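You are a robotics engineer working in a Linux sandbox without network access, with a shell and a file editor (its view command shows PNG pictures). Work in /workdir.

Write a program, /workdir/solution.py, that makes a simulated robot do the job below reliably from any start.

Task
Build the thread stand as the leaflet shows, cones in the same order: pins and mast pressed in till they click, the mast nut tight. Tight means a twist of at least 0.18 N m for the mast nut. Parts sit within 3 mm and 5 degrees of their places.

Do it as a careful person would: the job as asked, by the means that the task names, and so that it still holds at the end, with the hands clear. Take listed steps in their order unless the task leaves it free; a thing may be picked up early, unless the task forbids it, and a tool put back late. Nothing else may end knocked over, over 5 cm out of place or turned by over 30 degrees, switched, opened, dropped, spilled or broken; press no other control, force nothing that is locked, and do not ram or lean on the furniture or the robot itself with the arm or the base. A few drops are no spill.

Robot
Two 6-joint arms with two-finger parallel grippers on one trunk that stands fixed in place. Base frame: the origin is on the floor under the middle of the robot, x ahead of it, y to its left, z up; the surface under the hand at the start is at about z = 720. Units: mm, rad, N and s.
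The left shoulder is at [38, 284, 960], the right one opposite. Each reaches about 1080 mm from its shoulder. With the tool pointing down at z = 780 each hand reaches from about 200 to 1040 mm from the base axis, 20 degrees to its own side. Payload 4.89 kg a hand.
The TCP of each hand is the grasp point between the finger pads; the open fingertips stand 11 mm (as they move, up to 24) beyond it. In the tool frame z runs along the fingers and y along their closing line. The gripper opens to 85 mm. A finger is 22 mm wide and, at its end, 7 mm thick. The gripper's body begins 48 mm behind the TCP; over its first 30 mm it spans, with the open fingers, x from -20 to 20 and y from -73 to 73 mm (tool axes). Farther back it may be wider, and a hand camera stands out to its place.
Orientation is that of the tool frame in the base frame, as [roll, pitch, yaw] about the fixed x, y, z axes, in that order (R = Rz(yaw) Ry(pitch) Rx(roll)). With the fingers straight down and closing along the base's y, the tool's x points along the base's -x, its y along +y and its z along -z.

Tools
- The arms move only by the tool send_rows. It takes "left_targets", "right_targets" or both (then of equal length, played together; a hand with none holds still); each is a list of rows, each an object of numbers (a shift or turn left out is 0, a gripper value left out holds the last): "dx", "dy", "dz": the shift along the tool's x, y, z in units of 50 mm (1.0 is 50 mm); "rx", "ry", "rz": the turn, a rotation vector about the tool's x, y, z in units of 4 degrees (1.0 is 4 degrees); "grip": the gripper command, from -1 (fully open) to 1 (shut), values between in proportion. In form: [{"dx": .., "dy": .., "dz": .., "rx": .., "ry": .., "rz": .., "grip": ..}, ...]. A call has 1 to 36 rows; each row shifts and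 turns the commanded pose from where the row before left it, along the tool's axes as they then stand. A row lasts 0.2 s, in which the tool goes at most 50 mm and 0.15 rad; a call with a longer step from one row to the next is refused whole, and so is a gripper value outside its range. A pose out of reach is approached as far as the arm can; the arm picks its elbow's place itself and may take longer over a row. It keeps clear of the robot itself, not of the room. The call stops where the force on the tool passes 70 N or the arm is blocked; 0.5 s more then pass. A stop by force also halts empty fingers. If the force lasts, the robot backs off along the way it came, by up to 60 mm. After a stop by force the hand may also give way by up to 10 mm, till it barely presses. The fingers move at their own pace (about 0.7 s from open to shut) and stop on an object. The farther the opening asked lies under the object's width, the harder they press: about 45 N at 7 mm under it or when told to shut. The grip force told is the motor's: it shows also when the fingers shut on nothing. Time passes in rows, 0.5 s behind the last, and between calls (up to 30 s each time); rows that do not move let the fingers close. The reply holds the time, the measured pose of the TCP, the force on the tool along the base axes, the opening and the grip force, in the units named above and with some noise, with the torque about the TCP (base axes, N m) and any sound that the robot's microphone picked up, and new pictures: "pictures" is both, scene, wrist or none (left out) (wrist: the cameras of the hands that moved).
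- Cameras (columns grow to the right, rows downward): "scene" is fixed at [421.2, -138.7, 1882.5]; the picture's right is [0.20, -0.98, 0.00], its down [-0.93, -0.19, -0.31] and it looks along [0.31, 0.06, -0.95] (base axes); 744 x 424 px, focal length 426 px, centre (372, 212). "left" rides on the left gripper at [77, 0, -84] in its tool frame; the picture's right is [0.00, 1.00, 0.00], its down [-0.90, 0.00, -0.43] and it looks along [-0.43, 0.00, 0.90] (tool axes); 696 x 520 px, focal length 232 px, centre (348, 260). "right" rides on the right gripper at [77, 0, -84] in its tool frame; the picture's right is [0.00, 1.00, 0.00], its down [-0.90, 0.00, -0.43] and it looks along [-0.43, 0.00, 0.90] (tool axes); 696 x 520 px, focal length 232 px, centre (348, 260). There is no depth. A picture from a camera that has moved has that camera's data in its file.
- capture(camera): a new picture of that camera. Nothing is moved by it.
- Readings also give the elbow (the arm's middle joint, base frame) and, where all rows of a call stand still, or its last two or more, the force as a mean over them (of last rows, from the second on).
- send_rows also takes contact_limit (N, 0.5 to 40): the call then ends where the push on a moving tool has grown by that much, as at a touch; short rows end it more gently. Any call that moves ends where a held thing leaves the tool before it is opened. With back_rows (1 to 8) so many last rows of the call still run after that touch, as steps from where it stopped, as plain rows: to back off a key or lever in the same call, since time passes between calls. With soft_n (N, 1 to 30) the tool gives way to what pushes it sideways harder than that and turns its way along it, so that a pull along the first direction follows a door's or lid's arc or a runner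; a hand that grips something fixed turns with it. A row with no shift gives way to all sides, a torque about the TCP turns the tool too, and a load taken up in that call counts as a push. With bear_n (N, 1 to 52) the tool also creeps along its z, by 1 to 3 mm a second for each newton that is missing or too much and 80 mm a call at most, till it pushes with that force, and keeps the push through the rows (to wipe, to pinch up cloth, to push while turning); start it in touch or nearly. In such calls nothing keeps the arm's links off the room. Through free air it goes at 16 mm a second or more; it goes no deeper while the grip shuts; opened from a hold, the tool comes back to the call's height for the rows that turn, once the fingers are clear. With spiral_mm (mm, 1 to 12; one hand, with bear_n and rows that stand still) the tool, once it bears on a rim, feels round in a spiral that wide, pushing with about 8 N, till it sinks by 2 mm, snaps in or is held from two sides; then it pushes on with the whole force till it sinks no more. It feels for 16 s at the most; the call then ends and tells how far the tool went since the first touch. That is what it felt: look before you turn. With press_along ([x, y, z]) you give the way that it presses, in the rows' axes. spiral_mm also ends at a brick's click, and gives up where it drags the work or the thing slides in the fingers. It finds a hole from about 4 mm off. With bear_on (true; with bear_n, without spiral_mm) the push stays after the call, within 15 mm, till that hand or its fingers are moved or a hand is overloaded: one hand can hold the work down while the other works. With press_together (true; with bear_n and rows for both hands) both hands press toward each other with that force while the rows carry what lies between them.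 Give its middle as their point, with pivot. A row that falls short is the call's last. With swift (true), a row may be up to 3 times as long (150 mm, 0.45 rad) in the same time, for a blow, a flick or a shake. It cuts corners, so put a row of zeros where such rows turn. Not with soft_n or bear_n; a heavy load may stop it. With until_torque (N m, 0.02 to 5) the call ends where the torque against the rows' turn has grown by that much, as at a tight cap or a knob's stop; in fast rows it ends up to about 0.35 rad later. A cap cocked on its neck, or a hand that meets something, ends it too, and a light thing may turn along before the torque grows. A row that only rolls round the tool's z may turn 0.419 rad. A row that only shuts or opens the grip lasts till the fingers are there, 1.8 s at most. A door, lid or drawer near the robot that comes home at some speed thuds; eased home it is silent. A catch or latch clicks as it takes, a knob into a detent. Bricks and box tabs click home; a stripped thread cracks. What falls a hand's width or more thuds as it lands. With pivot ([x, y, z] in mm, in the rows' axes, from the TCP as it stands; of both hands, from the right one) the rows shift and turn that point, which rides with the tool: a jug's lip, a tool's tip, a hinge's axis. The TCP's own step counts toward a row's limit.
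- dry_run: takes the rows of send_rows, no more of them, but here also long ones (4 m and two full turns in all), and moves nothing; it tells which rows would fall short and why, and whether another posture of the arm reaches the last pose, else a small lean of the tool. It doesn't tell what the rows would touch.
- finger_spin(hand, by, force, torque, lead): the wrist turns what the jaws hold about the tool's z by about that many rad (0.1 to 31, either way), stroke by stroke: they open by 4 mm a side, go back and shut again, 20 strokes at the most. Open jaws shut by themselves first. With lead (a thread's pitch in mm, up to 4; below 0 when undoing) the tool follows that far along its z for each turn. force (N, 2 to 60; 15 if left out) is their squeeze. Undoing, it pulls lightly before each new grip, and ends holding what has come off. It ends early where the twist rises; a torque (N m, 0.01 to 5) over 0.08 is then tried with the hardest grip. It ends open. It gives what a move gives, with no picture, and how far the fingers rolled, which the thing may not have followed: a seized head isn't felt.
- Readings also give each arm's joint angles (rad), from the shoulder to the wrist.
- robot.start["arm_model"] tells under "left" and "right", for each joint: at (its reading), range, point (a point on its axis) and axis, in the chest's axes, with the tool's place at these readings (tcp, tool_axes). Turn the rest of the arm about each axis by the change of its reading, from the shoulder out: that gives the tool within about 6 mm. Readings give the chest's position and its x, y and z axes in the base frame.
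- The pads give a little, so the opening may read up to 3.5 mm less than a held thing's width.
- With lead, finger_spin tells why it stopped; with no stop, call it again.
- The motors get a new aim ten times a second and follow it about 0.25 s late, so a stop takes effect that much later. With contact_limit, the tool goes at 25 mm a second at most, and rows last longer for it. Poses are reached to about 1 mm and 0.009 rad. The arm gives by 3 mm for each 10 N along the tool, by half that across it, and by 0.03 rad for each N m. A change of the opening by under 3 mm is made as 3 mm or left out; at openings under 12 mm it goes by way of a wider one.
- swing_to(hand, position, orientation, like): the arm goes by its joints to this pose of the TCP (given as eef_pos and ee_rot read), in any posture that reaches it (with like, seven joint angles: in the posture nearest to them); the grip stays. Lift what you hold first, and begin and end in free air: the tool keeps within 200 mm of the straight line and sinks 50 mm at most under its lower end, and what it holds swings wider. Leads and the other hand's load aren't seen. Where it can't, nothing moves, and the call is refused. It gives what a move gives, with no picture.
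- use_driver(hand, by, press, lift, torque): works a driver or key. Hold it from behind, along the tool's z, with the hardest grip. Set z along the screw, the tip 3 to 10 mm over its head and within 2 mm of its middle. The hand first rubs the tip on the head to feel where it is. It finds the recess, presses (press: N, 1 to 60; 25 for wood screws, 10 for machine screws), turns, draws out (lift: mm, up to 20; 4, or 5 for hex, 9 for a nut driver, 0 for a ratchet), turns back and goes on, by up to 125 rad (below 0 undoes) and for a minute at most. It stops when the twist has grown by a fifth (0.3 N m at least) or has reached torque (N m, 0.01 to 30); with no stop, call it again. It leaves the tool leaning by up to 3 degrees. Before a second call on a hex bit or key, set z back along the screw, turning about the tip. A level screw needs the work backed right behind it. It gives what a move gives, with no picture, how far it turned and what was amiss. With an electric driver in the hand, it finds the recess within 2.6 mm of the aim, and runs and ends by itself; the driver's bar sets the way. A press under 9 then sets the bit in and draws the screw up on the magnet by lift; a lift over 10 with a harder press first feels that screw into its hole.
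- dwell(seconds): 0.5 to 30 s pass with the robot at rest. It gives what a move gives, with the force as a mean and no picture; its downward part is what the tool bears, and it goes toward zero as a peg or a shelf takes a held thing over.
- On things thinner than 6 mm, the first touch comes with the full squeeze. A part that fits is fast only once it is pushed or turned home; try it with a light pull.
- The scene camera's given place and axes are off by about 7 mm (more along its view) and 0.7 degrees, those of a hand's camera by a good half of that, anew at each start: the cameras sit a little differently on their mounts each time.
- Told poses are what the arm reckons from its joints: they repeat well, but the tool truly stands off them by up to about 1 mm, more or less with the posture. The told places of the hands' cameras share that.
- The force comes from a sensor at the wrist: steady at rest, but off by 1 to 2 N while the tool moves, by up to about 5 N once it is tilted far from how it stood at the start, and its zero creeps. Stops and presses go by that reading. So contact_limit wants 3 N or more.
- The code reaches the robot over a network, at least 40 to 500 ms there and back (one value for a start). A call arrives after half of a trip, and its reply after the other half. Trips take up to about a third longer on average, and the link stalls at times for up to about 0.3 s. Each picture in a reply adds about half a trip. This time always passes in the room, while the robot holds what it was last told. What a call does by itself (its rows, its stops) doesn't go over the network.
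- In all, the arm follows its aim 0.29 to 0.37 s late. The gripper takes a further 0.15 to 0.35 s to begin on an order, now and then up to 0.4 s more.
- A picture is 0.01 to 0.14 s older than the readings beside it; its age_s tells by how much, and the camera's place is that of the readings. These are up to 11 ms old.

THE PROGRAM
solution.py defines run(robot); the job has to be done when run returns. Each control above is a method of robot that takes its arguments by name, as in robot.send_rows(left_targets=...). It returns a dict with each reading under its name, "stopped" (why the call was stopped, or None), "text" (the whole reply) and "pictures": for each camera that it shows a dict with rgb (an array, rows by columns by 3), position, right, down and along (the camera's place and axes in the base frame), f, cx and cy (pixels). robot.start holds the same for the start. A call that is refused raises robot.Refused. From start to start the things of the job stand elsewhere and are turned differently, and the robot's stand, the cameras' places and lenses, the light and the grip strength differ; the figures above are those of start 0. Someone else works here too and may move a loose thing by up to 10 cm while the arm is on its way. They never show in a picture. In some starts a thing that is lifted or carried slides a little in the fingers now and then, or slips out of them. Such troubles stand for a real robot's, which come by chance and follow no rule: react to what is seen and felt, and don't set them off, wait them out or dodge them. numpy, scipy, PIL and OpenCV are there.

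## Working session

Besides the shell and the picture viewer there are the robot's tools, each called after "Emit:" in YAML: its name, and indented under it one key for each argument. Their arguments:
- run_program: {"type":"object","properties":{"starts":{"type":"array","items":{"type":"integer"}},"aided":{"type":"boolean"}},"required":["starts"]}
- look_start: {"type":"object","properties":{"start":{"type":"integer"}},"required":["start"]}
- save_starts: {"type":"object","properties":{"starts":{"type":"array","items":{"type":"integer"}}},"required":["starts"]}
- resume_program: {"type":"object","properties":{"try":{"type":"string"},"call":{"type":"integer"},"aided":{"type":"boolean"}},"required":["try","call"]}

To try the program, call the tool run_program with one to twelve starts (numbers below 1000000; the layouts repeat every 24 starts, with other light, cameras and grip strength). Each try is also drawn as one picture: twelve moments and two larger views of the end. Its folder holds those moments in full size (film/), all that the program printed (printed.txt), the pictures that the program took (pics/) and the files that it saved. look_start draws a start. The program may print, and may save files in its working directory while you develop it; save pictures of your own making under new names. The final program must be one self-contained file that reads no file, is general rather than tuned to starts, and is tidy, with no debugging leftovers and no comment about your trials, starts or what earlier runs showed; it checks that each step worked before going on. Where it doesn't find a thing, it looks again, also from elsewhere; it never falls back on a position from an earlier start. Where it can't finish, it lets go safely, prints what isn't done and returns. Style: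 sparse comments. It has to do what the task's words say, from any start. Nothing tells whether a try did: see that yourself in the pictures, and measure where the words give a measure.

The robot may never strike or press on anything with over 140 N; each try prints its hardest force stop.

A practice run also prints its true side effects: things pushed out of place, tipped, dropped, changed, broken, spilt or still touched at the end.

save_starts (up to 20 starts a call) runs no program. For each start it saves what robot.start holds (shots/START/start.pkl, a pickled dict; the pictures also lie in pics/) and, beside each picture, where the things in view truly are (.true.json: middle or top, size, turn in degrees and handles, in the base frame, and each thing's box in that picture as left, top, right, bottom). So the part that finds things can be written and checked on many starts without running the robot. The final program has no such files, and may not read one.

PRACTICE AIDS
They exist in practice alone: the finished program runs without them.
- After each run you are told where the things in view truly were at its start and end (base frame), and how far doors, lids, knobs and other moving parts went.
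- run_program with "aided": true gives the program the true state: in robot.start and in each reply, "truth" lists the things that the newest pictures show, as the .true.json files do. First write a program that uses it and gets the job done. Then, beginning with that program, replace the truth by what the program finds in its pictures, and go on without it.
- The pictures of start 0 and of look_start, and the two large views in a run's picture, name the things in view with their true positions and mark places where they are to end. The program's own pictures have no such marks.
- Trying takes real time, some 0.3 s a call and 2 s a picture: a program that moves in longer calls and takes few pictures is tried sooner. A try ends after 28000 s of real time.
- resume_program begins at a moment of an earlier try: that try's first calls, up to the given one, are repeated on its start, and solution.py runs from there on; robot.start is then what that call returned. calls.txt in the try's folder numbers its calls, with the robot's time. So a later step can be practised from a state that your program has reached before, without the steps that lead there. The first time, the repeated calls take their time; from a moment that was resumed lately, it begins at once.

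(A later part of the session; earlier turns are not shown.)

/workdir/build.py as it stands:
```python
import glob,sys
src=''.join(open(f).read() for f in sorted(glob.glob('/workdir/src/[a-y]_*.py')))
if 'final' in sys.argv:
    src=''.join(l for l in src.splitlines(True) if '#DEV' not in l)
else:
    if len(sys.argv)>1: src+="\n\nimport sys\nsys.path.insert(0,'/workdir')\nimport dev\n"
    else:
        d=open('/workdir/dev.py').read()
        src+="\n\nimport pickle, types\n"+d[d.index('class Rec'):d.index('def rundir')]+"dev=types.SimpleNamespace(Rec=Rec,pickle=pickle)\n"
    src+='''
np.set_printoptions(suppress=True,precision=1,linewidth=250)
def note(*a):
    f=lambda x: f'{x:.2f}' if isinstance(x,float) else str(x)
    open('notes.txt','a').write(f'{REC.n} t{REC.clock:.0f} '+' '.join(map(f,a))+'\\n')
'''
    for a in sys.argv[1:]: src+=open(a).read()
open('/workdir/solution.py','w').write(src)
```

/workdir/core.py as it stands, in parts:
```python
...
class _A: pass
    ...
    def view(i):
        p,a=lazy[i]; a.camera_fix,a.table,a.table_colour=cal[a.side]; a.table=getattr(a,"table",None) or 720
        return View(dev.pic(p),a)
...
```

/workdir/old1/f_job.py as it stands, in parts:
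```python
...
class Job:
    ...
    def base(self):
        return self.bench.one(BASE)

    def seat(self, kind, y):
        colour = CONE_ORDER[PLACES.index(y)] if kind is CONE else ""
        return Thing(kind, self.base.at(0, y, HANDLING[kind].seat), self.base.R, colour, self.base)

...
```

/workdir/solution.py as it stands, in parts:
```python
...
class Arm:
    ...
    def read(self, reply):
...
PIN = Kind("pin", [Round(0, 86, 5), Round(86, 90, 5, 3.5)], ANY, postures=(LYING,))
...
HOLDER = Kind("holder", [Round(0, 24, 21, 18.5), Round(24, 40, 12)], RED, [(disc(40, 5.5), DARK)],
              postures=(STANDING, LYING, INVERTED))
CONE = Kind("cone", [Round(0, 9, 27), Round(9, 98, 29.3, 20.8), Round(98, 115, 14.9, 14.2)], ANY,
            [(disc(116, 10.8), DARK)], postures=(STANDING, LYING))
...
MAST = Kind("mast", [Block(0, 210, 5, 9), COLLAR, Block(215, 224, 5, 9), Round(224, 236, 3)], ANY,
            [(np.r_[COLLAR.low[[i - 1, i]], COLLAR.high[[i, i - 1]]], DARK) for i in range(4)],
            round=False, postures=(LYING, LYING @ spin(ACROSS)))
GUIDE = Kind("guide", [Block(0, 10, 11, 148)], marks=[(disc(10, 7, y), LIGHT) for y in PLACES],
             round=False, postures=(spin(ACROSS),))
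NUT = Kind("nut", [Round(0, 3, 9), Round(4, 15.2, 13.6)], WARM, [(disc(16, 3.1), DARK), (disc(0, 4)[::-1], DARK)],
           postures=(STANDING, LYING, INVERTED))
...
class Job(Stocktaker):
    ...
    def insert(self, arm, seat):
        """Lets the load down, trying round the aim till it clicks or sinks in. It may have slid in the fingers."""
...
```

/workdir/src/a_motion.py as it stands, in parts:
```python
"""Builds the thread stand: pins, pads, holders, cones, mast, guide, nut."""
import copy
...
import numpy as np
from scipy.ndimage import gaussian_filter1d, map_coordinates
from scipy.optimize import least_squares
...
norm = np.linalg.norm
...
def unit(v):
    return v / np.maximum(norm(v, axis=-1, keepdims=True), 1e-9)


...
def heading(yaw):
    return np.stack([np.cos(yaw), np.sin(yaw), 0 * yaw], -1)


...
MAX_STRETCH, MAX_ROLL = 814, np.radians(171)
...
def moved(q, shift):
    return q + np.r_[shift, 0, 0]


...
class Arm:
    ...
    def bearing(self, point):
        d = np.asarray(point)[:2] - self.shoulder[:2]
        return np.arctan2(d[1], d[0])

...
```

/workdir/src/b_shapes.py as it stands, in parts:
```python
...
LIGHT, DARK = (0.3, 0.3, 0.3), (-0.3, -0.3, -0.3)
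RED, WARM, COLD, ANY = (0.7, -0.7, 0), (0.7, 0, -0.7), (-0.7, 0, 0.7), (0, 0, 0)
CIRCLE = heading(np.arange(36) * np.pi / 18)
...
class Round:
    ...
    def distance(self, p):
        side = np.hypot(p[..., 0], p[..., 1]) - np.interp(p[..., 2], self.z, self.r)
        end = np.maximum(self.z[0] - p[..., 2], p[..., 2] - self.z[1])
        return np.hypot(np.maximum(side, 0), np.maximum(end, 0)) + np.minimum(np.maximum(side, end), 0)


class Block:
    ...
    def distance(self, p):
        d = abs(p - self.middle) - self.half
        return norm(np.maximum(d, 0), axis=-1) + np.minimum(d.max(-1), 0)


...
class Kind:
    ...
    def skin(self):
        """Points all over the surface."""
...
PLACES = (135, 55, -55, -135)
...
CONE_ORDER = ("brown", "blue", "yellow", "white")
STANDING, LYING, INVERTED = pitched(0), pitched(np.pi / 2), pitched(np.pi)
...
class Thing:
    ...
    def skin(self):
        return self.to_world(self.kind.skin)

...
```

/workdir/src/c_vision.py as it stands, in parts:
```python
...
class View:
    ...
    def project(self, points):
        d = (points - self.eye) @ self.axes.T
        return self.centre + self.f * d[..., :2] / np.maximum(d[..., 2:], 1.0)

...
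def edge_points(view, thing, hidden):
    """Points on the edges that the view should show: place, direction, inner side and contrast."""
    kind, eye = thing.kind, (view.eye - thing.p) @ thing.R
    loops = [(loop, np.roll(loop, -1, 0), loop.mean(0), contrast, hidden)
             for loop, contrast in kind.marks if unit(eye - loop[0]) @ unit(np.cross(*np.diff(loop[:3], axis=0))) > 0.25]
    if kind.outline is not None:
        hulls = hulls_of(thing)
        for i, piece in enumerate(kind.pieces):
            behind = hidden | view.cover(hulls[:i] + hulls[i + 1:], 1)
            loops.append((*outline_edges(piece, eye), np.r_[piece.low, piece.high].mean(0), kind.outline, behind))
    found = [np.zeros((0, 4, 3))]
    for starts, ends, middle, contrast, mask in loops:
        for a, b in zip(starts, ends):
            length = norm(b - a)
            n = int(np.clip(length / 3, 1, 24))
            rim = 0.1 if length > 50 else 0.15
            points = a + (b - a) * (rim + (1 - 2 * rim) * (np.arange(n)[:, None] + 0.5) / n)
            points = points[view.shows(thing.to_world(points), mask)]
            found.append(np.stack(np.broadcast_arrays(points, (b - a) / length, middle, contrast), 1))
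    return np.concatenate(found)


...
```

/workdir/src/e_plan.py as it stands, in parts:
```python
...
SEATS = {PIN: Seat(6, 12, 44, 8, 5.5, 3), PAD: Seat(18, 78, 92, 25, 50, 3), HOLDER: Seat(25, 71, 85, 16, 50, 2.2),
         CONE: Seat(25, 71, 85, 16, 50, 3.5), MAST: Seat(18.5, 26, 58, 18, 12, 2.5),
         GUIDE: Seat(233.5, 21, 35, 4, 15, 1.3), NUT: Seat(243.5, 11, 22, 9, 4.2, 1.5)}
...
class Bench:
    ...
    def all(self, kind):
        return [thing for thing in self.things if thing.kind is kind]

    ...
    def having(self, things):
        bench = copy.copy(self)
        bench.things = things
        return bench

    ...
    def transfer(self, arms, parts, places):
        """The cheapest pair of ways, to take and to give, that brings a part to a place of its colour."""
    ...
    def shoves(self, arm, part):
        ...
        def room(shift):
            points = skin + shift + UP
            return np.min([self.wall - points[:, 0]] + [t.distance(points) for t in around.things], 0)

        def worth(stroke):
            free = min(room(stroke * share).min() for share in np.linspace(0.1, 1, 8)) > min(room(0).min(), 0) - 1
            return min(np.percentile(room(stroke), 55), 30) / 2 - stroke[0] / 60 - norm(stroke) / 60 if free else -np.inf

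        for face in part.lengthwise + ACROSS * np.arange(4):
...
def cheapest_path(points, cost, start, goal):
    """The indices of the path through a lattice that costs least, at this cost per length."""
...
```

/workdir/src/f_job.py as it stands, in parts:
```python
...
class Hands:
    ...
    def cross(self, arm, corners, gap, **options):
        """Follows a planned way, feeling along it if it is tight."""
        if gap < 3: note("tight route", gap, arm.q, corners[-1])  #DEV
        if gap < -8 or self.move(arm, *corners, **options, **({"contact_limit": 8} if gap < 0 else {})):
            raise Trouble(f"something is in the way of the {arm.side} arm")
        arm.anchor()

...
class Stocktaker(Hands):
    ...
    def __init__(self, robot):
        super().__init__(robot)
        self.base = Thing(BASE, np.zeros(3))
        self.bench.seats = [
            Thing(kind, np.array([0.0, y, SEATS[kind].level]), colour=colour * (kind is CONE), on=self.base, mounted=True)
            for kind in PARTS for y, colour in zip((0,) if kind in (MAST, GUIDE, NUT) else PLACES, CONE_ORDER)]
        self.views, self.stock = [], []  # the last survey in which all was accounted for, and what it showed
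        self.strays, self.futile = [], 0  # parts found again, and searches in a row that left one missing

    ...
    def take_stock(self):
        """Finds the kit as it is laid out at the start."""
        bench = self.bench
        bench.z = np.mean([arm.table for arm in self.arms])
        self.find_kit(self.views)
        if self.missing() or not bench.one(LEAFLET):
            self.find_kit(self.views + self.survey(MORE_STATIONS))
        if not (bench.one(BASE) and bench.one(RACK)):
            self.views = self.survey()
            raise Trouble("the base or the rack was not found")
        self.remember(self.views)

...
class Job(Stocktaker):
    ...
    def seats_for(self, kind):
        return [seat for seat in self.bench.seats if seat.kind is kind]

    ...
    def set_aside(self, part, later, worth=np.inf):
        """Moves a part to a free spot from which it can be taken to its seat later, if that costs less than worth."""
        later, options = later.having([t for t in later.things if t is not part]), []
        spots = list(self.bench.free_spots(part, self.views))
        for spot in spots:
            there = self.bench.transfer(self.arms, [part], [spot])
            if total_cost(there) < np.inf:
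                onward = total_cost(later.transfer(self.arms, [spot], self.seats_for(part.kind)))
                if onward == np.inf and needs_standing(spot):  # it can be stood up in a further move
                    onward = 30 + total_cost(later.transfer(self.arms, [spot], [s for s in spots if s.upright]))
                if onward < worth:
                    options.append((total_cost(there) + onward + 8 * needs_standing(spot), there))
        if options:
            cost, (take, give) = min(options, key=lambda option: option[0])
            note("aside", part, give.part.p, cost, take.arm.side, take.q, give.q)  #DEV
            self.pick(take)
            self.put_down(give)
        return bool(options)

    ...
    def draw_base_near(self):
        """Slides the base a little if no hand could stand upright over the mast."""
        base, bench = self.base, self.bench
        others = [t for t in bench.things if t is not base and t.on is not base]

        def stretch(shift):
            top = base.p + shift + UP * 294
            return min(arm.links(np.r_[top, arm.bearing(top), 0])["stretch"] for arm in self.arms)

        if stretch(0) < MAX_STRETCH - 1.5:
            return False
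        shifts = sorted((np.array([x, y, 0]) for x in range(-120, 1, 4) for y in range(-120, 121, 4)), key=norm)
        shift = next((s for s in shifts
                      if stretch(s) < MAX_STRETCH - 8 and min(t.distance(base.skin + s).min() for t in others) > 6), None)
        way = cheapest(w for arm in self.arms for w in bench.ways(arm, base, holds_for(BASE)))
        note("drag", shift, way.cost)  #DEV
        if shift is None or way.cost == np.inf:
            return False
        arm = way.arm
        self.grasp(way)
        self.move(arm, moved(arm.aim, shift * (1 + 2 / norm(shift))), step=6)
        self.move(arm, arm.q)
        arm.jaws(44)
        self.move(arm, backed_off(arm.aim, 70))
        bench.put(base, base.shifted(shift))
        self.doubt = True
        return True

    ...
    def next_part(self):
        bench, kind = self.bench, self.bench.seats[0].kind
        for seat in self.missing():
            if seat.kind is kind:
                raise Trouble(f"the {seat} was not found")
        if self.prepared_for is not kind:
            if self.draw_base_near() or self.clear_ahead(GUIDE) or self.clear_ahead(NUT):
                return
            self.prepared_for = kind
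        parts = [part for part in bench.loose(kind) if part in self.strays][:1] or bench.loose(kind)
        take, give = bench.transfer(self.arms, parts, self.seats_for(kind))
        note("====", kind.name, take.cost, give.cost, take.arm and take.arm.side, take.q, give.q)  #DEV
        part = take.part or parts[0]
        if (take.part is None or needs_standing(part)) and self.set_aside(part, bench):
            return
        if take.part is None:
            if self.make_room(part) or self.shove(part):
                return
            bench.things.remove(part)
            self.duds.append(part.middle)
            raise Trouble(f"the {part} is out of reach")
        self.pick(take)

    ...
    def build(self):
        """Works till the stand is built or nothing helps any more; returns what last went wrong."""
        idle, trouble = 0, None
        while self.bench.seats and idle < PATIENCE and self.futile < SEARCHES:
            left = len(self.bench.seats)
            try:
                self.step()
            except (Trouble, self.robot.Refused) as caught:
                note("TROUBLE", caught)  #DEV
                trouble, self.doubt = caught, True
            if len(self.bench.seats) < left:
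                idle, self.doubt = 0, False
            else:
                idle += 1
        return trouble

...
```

View /workdir/runs/030_start174/film.png

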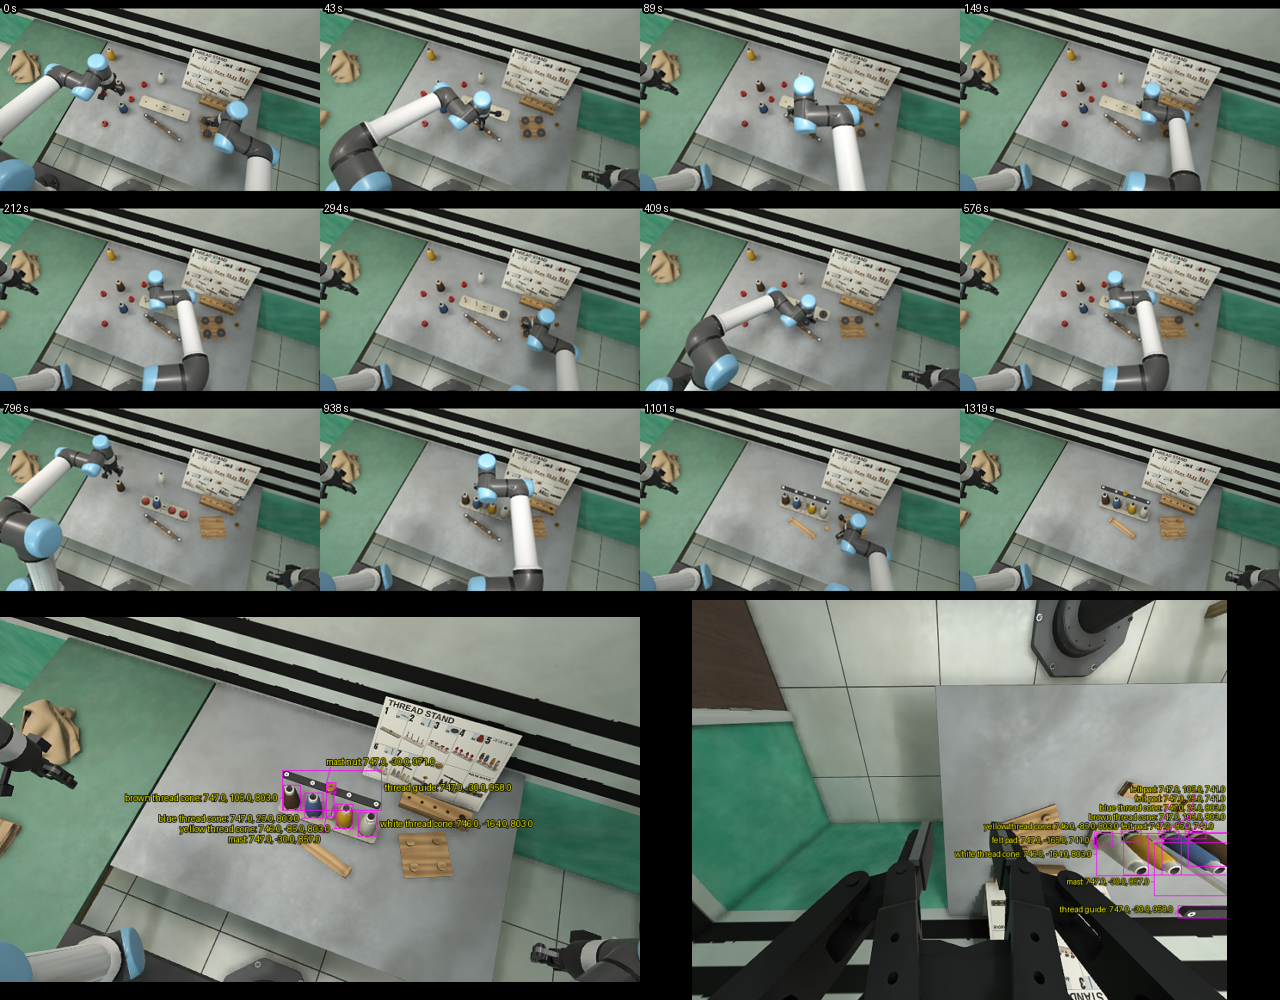

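```bash
cd /workdir && cat runs/025_*/notes.txt runs/028_*/notes.txt runs/030_*/notes.txt | grep -a "LOST" | sed 's/\[.*//' | awk '{print $NF}' | sort | uniq -c; echo; for d in runs/025_* runs/028_* runs/030_*; do grep -a TROUBLE $d/notes.txt | cut -d' ' -f4- | sed 's/brown \|blue \|yellow \|white //' | sort -u; done | sort | uniq -c | sort -rn; cat x_inject029.py; python -m pyflakes --version; python -m pycodestyle --version
```

```text
      6 cone
      5 holder
      3 mast
      2 nut
      8 pad
      3 pin

      5 the holder slipped out of the fingers
      5 the cone slipped out of the fingers
      4 the pad slipped out of the fingers
      4 the fingers did not close on the holder
      4 the fingers did not close on the cone
      3 the mast slipped out of the fingers
      2 the right arm was stopped: stopped in row 1 (right hand): the held thing left the tool; the commanded pose is now the measured one
      2 the pin slipped out of the fingers
      2 the nut slipped out of the fingers
      2 the mast is out of reach
      2 the fingers did not close on the nut
      1 the right arm was stopped: stopped in row 16 (right hand): the held thing left the tool; the commanded pose is now the measured one
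      1 the right arm was stopped: stopped in row 16 (right hand): the force on the tool passed its limit at 283 N (the readings are from after the stop); the commanded pose is now the measured one
      1 the nut is not where it was
      1 the hand met something on its way to the guide
      1 the fingers did not close on the pad
import os, random
START=int(os.getcwd().split('start')[-1]); RNG=random.Random(START)
PLANS=[({MAST:1,NUT:1},0),({MAST:1,GUIDE:.7,NUT:1},0)]
ODDS,STOP=PLANS[START%2]; LIMIT=2500
_carry=Hands.carry; LAST=[None]
def carry(self,arm,goal):
    key=len(self.bench.seats)
    if RNG.random()<ODDS.get(arm.held.kind,0)*(1 if key!=LAST[0] else .15):
        LAST[0]=key
        corners=[arm.aim,*self.bench.low_route(arm,goal)[0]]
        poses=np.concatenate([between(a,b,26) for a,b in zip(corners,corners[1:])])[:36]
        k=RNG.randrange(max(len(poses)-2,1)); rows=arm.rows(poses[:k+4]); rows[k]['grip']=1-(arm.hold[0].width+6)/42.5
        note('INJECT',arm.held,arm.held.carried(poses[min(k+1,len(poses)-1),:3],tool_axes(poses[min(k+1,len(poses)-1)])).p)
        arm.send(rows); arm.wait(1); arm.shut_width=99
        self.move(arm,arm.aim)
    _carry(self,arm,goal)
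Hands.carry=carry
_step=Job.step
class Done(Exception): pass
def step(self):
    if len(self.bench.seats)<=STOP and STOP or REC.clock>LIMIT: raise Done
    _step(self)
Job.step=step
_run=run
def run(robot):
    try: _run(robot)
    except Done: print('stopped')
python3.13: No module named pyflakes
python3.13: No module named pycodestyle
```

```bash
cd /workdir && python - <<'E'
def sub(f,a,b,n=1):
    s=open(f).read(); assert s.count(a)>=1,(f,a); open(f,'w').write(s.replace(a,b) if n==0 else s.replace(a,b,n))
sub('src/f_job.py','''            cost, (take, give) = min(options, key=lambda option: option[0])
            note("aside", part, give.part.p, cost, take.arm.side, take.q, give.q)  #DEV
''','''            take, give = min(options, key=lambda option: option[0])[1]
            note("aside", part, give.part.p, take.cost + give.cost, take.arm.side, take.q, give.q)  #DEV
''')
s=open('x_inject029.py').read()
s=s.replace("PLANS=[({MAST:1,NUT:1},0),({MAST:1,GUIDE:.7,NUT:1},0)]","PLANS=[({PIN:1},15),({HOLDER:.5,CONE:.7},3)]").replace('LIMIT=2500','LIMIT=2200')
open('x_inject031.py','w').write(s)
E
cat > lint.py <<'E'
import ast,sys,collections,re
src=open('solution.py').read(); tree=ast.parse(src)
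loads=collections.Counter(n.id for n in ast.walk(tree) if isinstance(n,ast.Name) and isinstance(n.ctx,ast.Load))
attrs=collections.Counter(n.attr for n in ast.walk(tree) if isinstance(n,ast.Attribute) and isinstance(n.ctx,ast.Load))
for n in ast.walk(tree):
    if isinstance(n,(ast.FunctionDef,ast.ClassDef)) and not loads[n.name] and not attrs[n.name] and not n.name.startswith('__') and n.name!='run': print('unused def',n.name)
    if isinstance(n,ast.FunctionDef):
        st={x.id for x in ast.walk(n) if isinstance(x,ast.Name) and isinstance(x.ctx,ast.Store)}|{a.arg for a in n.args.args}
        ld={x.id for x in ast.walk(n) if isinstance(x,ast.Name) and isinstance(x.ctx,ast.Load)}
        u=st-ld-{'_','self','light','red','yellow'}
        if u: print('unused in',n.name,u)
    if isinstance(n,ast.Attribute) and isinstance(n.ctx,ast.Store) and not attrs[n.attr]: print('unused attr',n.attr)
for n in tree.body:
    if isinstance(n,ast.Assign):
        for x in ast.walk(n):
            if isinstance(x,ast.Name) and isinstance(x.ctx,ast.Store) and not loads[x.id]: print('unused global',x.id)
    if isinstance(n,(ast.Import,ast.ImportFrom)):
        for a in n.names:
            if not loads[a.asname or a.name]: print('unused import',a.name)
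print('long',[(i+1,len(l)) for i,l in enumerate(src.splitlines()) if len(l)>120], len(src.splitlines()))
print(re.findall(r'.*(?:note\(|dev\.|DEV|open\().*',src))
E
python build.py final; python lint.py
```

```text
unused in next_part {'give'}
unused attr torque
unused import map_coordinates
unused global COLD
long [(533, 121), (614, 125), (1252, 121), (1274, 122), (1317, 121), (1347, 125), (1556, 122), (1710, 122), (1934, 122), (1952, 122)] 2027
[]
```

```bash
cd /workdir && for n in 533 614 1252 1274 1317 1347 1556 1710 1934 1952; do sed -n "${n}p" solution.py; done; grep -n "torque" src/a_motion.py
```

```text
             for loop, contrast in kind.marks if unit(eye - loop[0]) @ unit(np.cross(*np.diff(loop[:3], axis=0))) > 0.25]
        close = abs(((view.project(points) - pixels) * across).sum(1)) < 0.5 + 0.7 * view.f / norm(points - view.eye, axis=1)
            return min(np.percentile(room(stroke), 55), 30) / 2 - stroke[0] / 60 - norm(stroke) / 60 if free else -np.inf
            yaws = (0,) if posture is STANDING else np.radians((0, 45, 90, 135) if part.kind is GUIDE else (90, 180, 270))
            across = [moved(q, -pull * heading(arm.bearing(q))) * [1, 1, 1, 1, tilt] for q in (out[-1], down[0]) if pull]
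        nodes = cheapest_path(q * [1, 1, 1, 200, 200], cost, (0, 7, floors.index(0)), (len(line) - 1, 7, floors.index(rise)))
            Thing(kind, np.array([0.0, y, SEATS[kind].level]), colour=colour * (kind is CONE), on=self.base, mounted=True)
        bench, height = self.bench, max(150, 0.7 * np.ptp(thing.kind.skin, axis=0).max(), 1.25 * np.ptp(thing.skin[:, 2]))
                      if stretch(s) < MAX_STRETCH - 8 and min(t.distance(base.skin + s).min() for t in others) > 6), None)
        later = bench.having([t for t in bench.things if t.mounted or all(t.kind is not s.kind for s in before)] + before)
104:        self.force, self.torque = get("ft_force"), get("wrist_torque")
```

```bash
cd /workdir && python - <<'E'
def sub(f,a,b,n=1):
    f='src/'+f; s=open(f).read(); assert s.count(a)==1,(f,a); open(f,'w').write(s.replace(a,b))
sub('a_motion.py','''"""Builds the thread stand: pins, pads, holders, cones, mast, guide, nut."""''',
'''"""Builds the thread stand in the leaflet's order: pins, pads, holders, cones, mast, guide, nut.

The hand cameras are calibrated on the guide's eyelets and the kit is found by fitting its shapes to their pictures.
Each part is looked at again before it is gripped, felt into its seat, and checked by click, picture or torque.
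After any mishap the table is surveyed anew and the missing part is sought, stood up if need be, and mounted.
"""''')
sub('a_motion.py','gaussian_filter1d, map_coordinates','gaussian_filter1d')
sub('a_motion.py','''        self.force, self.torque = get("ft_force"), get("wrist_torque")
        self.width, self.squeeze = float(get("grip_width")), float(get("gripper_force"))
''','''        self.force, self.width, self.squeeze = get("ft_force"), float(get("grip_width")), float(get("gripper_force"))
''')
sub('b_shapes.py','RED, WARM, COLD, ANY = (0.7, -0.7, 0), (0.7, 0, -0.7), (-0.7, 0, 0.7), (0, 0, 0)','RED, WARM, ANY = (0.7, -0.7, 0), (0.7, 0, -0.7), (0, 0, 0)')
sub('c_vision.py','''    loops = [(loop, np.roll(loop, -1, 0), loop.mean(0), contrast, hidden)
             for loop, contrast in kind.marks if unit(eye - loop[0]) @ unit(np.cross(*np.diff(loop[:3], axis=0))) > 0.25]
''','''    loops = [(loop, np.roll(loop, -1, 0), loop.mean(0), contrast, hidden) for loop, contrast in kind.marks
             if unit(eye - loop[0]) @ unit(np.cross(*np.diff(loop[:3], axis=0))) > 0.25]
''')
sub('c_vision.py','''        close = abs(((view.project(points) - pixels) * across).sum(1)) < 0.5 + 0.7 * view.f / norm(points - view.eye, axis=1)
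''','''        slack = 0.5 + 0.7 * view.f / norm(points - view.eye, axis=1)
        close = abs(((view.project(points) - pixels) * across).sum(1)) < slack
''')
sub('e_plan.py','''            free = min(room(stroke * share).min() for share in np.linspace(0.1, 1, 8)) > min(room(0).min(), 0) - 1
            return min(np.percentile(room(stroke), 55), 30) / 2 - stroke[0] / 60 - norm(stroke) / 60 if free else -np.inf
''','''            if min(room(stroke * share).min() for share in np.linspace(0.1, 1, 8)) <= min(room(0).min(), 0) - 1:
                return -np.inf
            return min(np.percentile(room(stroke), 55), 30) / 2 - stroke[0] / 60 - norm(stroke) / 60
''')
sub('e_plan.py','''            yaws = (0,) if posture is STANDING else np.radians((0, 45, 90, 135) if part.kind is GUIDE else (90, 180, 270))
            for yaw in yaws:
''','''            yaws = (0,) if posture is STANDING else (0, 45, 90, 135) if part.kind is GUIDE else (90, 180, 270)
            for yaw in np.radians(yaws):
''')
sub('e_plan.py','''            across = [moved(q, -pull * heading(arm.bearing(q))) * [1, 1, 1, 1, tilt] for q in (out[-1], down[0]) if pull]
''','''            across = [moved(q, -pull * heading(arm.bearing(q))) * [1, 1, 1, 1, tilt]
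                      for q in (out[-1], down[0]) if pull]
''')
sub('e_plan.py','''        nodes = cheapest_path(q * [1, 1, 1, 200, 200], cost, (0, 7, floors.index(0)), (len(line) - 1, 7, floors.index(rise)))
''','''        first, last = (0, 7, floors.index(0)), (len(line) - 1, 7, floors.index(rise))
        nodes = cheapest_path(q * [1, 1, 1, 200, 200], cost, first, last)
''')
sub('f_job.py','''        self.bench.seats = [
            Thing(kind, np.array([0.0, y, SEATS[kind].level]), colour=colour * (kind is CONE), on=self.base, mounted=True)
            for kind in PARTS for y, colour in zip((0,) if kind in (MAST, GUIDE, NUT) else PLACES, CONE_ORDER)]
''','''        for kind in PARTS:
            for y, colour in zip((0,) if kind in (MAST, GUIDE, NUT) else PLACES, CONE_ORDER):
                self.bench.seats.append(Thing(kind, np.array([0.0, y, SEATS[kind].level]),
                                              colour=colour if kind is CONE else "", on=self.base, mounted=True))
''')
sub('f_job.py','''        bench, height = self.bench, max(150, 0.7 * np.ptp(thing.kind.skin, axis=0).max(), 1.25 * np.ptp(thing.skin[:, 2]))
''','''        bench = self.bench
        height = max(150, 0.7 * np.ptp(thing.kind.skin, axis=0).max(), 1.25 * np.ptp(thing.skin[:, 2]))
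''')
sub('f_job.py','''        if stretch(0) < MAX_STRETCH - 1.5:
''','''        def will_do(shift):
            return stretch(shift) < MAX_STRETCH - 8 and min(t.distance(base.skin + shift).min() for t in others) > 6

        if stretch(0) < MAX_STRETCH - 1.5:
''')
sub('f_job.py','''        shift = next((s for s in shifts
                      if stretch(s) < MAX_STRETCH - 8 and min(t.distance(base.skin + s).min() for t in others) > 6), None)
''','''        shift = next(filter(will_do, shifts), None)
''')
sub('f_job.py','''        later = bench.having([t for t in bench.things if t.mounted or all(t.kind is not s.kind for s in before)] + before)
''','''        used = {seat.kind for seat in before}
        later = bench.having([t for t in bench.things if t.mounted or t.kind not in used] + before)
''')
sub('f_job.py','''        take, give = bench.transfer(self.arms, parts, self.seats_for(kind))
        note("====", kind.name, take.cost, give.cost, take.arm and take.arm.side, take.q, give.q)  #DEV
''','''        take, _ = bench.transfer(self.arms, parts, self.seats_for(kind))
        note("====", kind.name, take.cost, _.cost, take.arm and take.arm.side, take.q, _.q)  #DEV
''')
sub('f_job.py','''            except (Trouble, self.robot.Refused) as caught:
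                note("TROUBLE", caught)  #DEV
''','''            except (Trouble, self.robot.Refused, ValueError, IndexError) as caught:
                if not isinstance(caught, Trouble): note("EXCEPTION", __import__("traceback").format_exc())  #DEV
                note("TROUBLE", caught)  #DEV
''')
E
python build.py final; python lint.py; export OMP_NUM_THREADS=1; timeout 500 python t8.py 13 23 | sed 's/(n[^)]*)//g' | cut -c1-400; python build.py x_inject031.py && python -c "import solution" && mkdir -p old9 && cp src/* old9/
```

```text
long [] 2040
[]
13  pir0/1  pir0/1  pir0/1  pir20/2  par0/5  par0/5  par0/5  par0/5  hol0/0  hol0/1  hor10/1  hol20/1  col-10/1  col20/1  cor30/2  cor50/7  mar45/3  gur0/2  nur0/0 48s gap15
23 DRAG  [guide>[ 631. -130.] 5]  pir20/2  pir-10/2  pir10/2  pir20/2  par0/5  par0/5  par0/5  par10/6  hol0/0  hor0/0  hol0/0  hol40/3  col10/1  col10/1  col20/1  col30/2  mar45/3  gur10/1  nur0/1 50s gap15
Traceback (most recent call last):
  File "<string>", line 1, in <module>
    import solution
  File "/workdir/solution.py", line 2079, in <module>
    START=int(os.getcwd().split('start')[-1]); RNG=random.Random(START)
ValueError: invalid literal for int() with base 10: '/workdir'
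```

```bash
cd /workdir && mkdir -p old9 && cp src/* old9/; mkdir -p tmp/start1 && cd tmp/start1 && python -c "import sys; sys.path.insert(0,'/workdir'); import solution; print('ok')"
```

```text
ok
```

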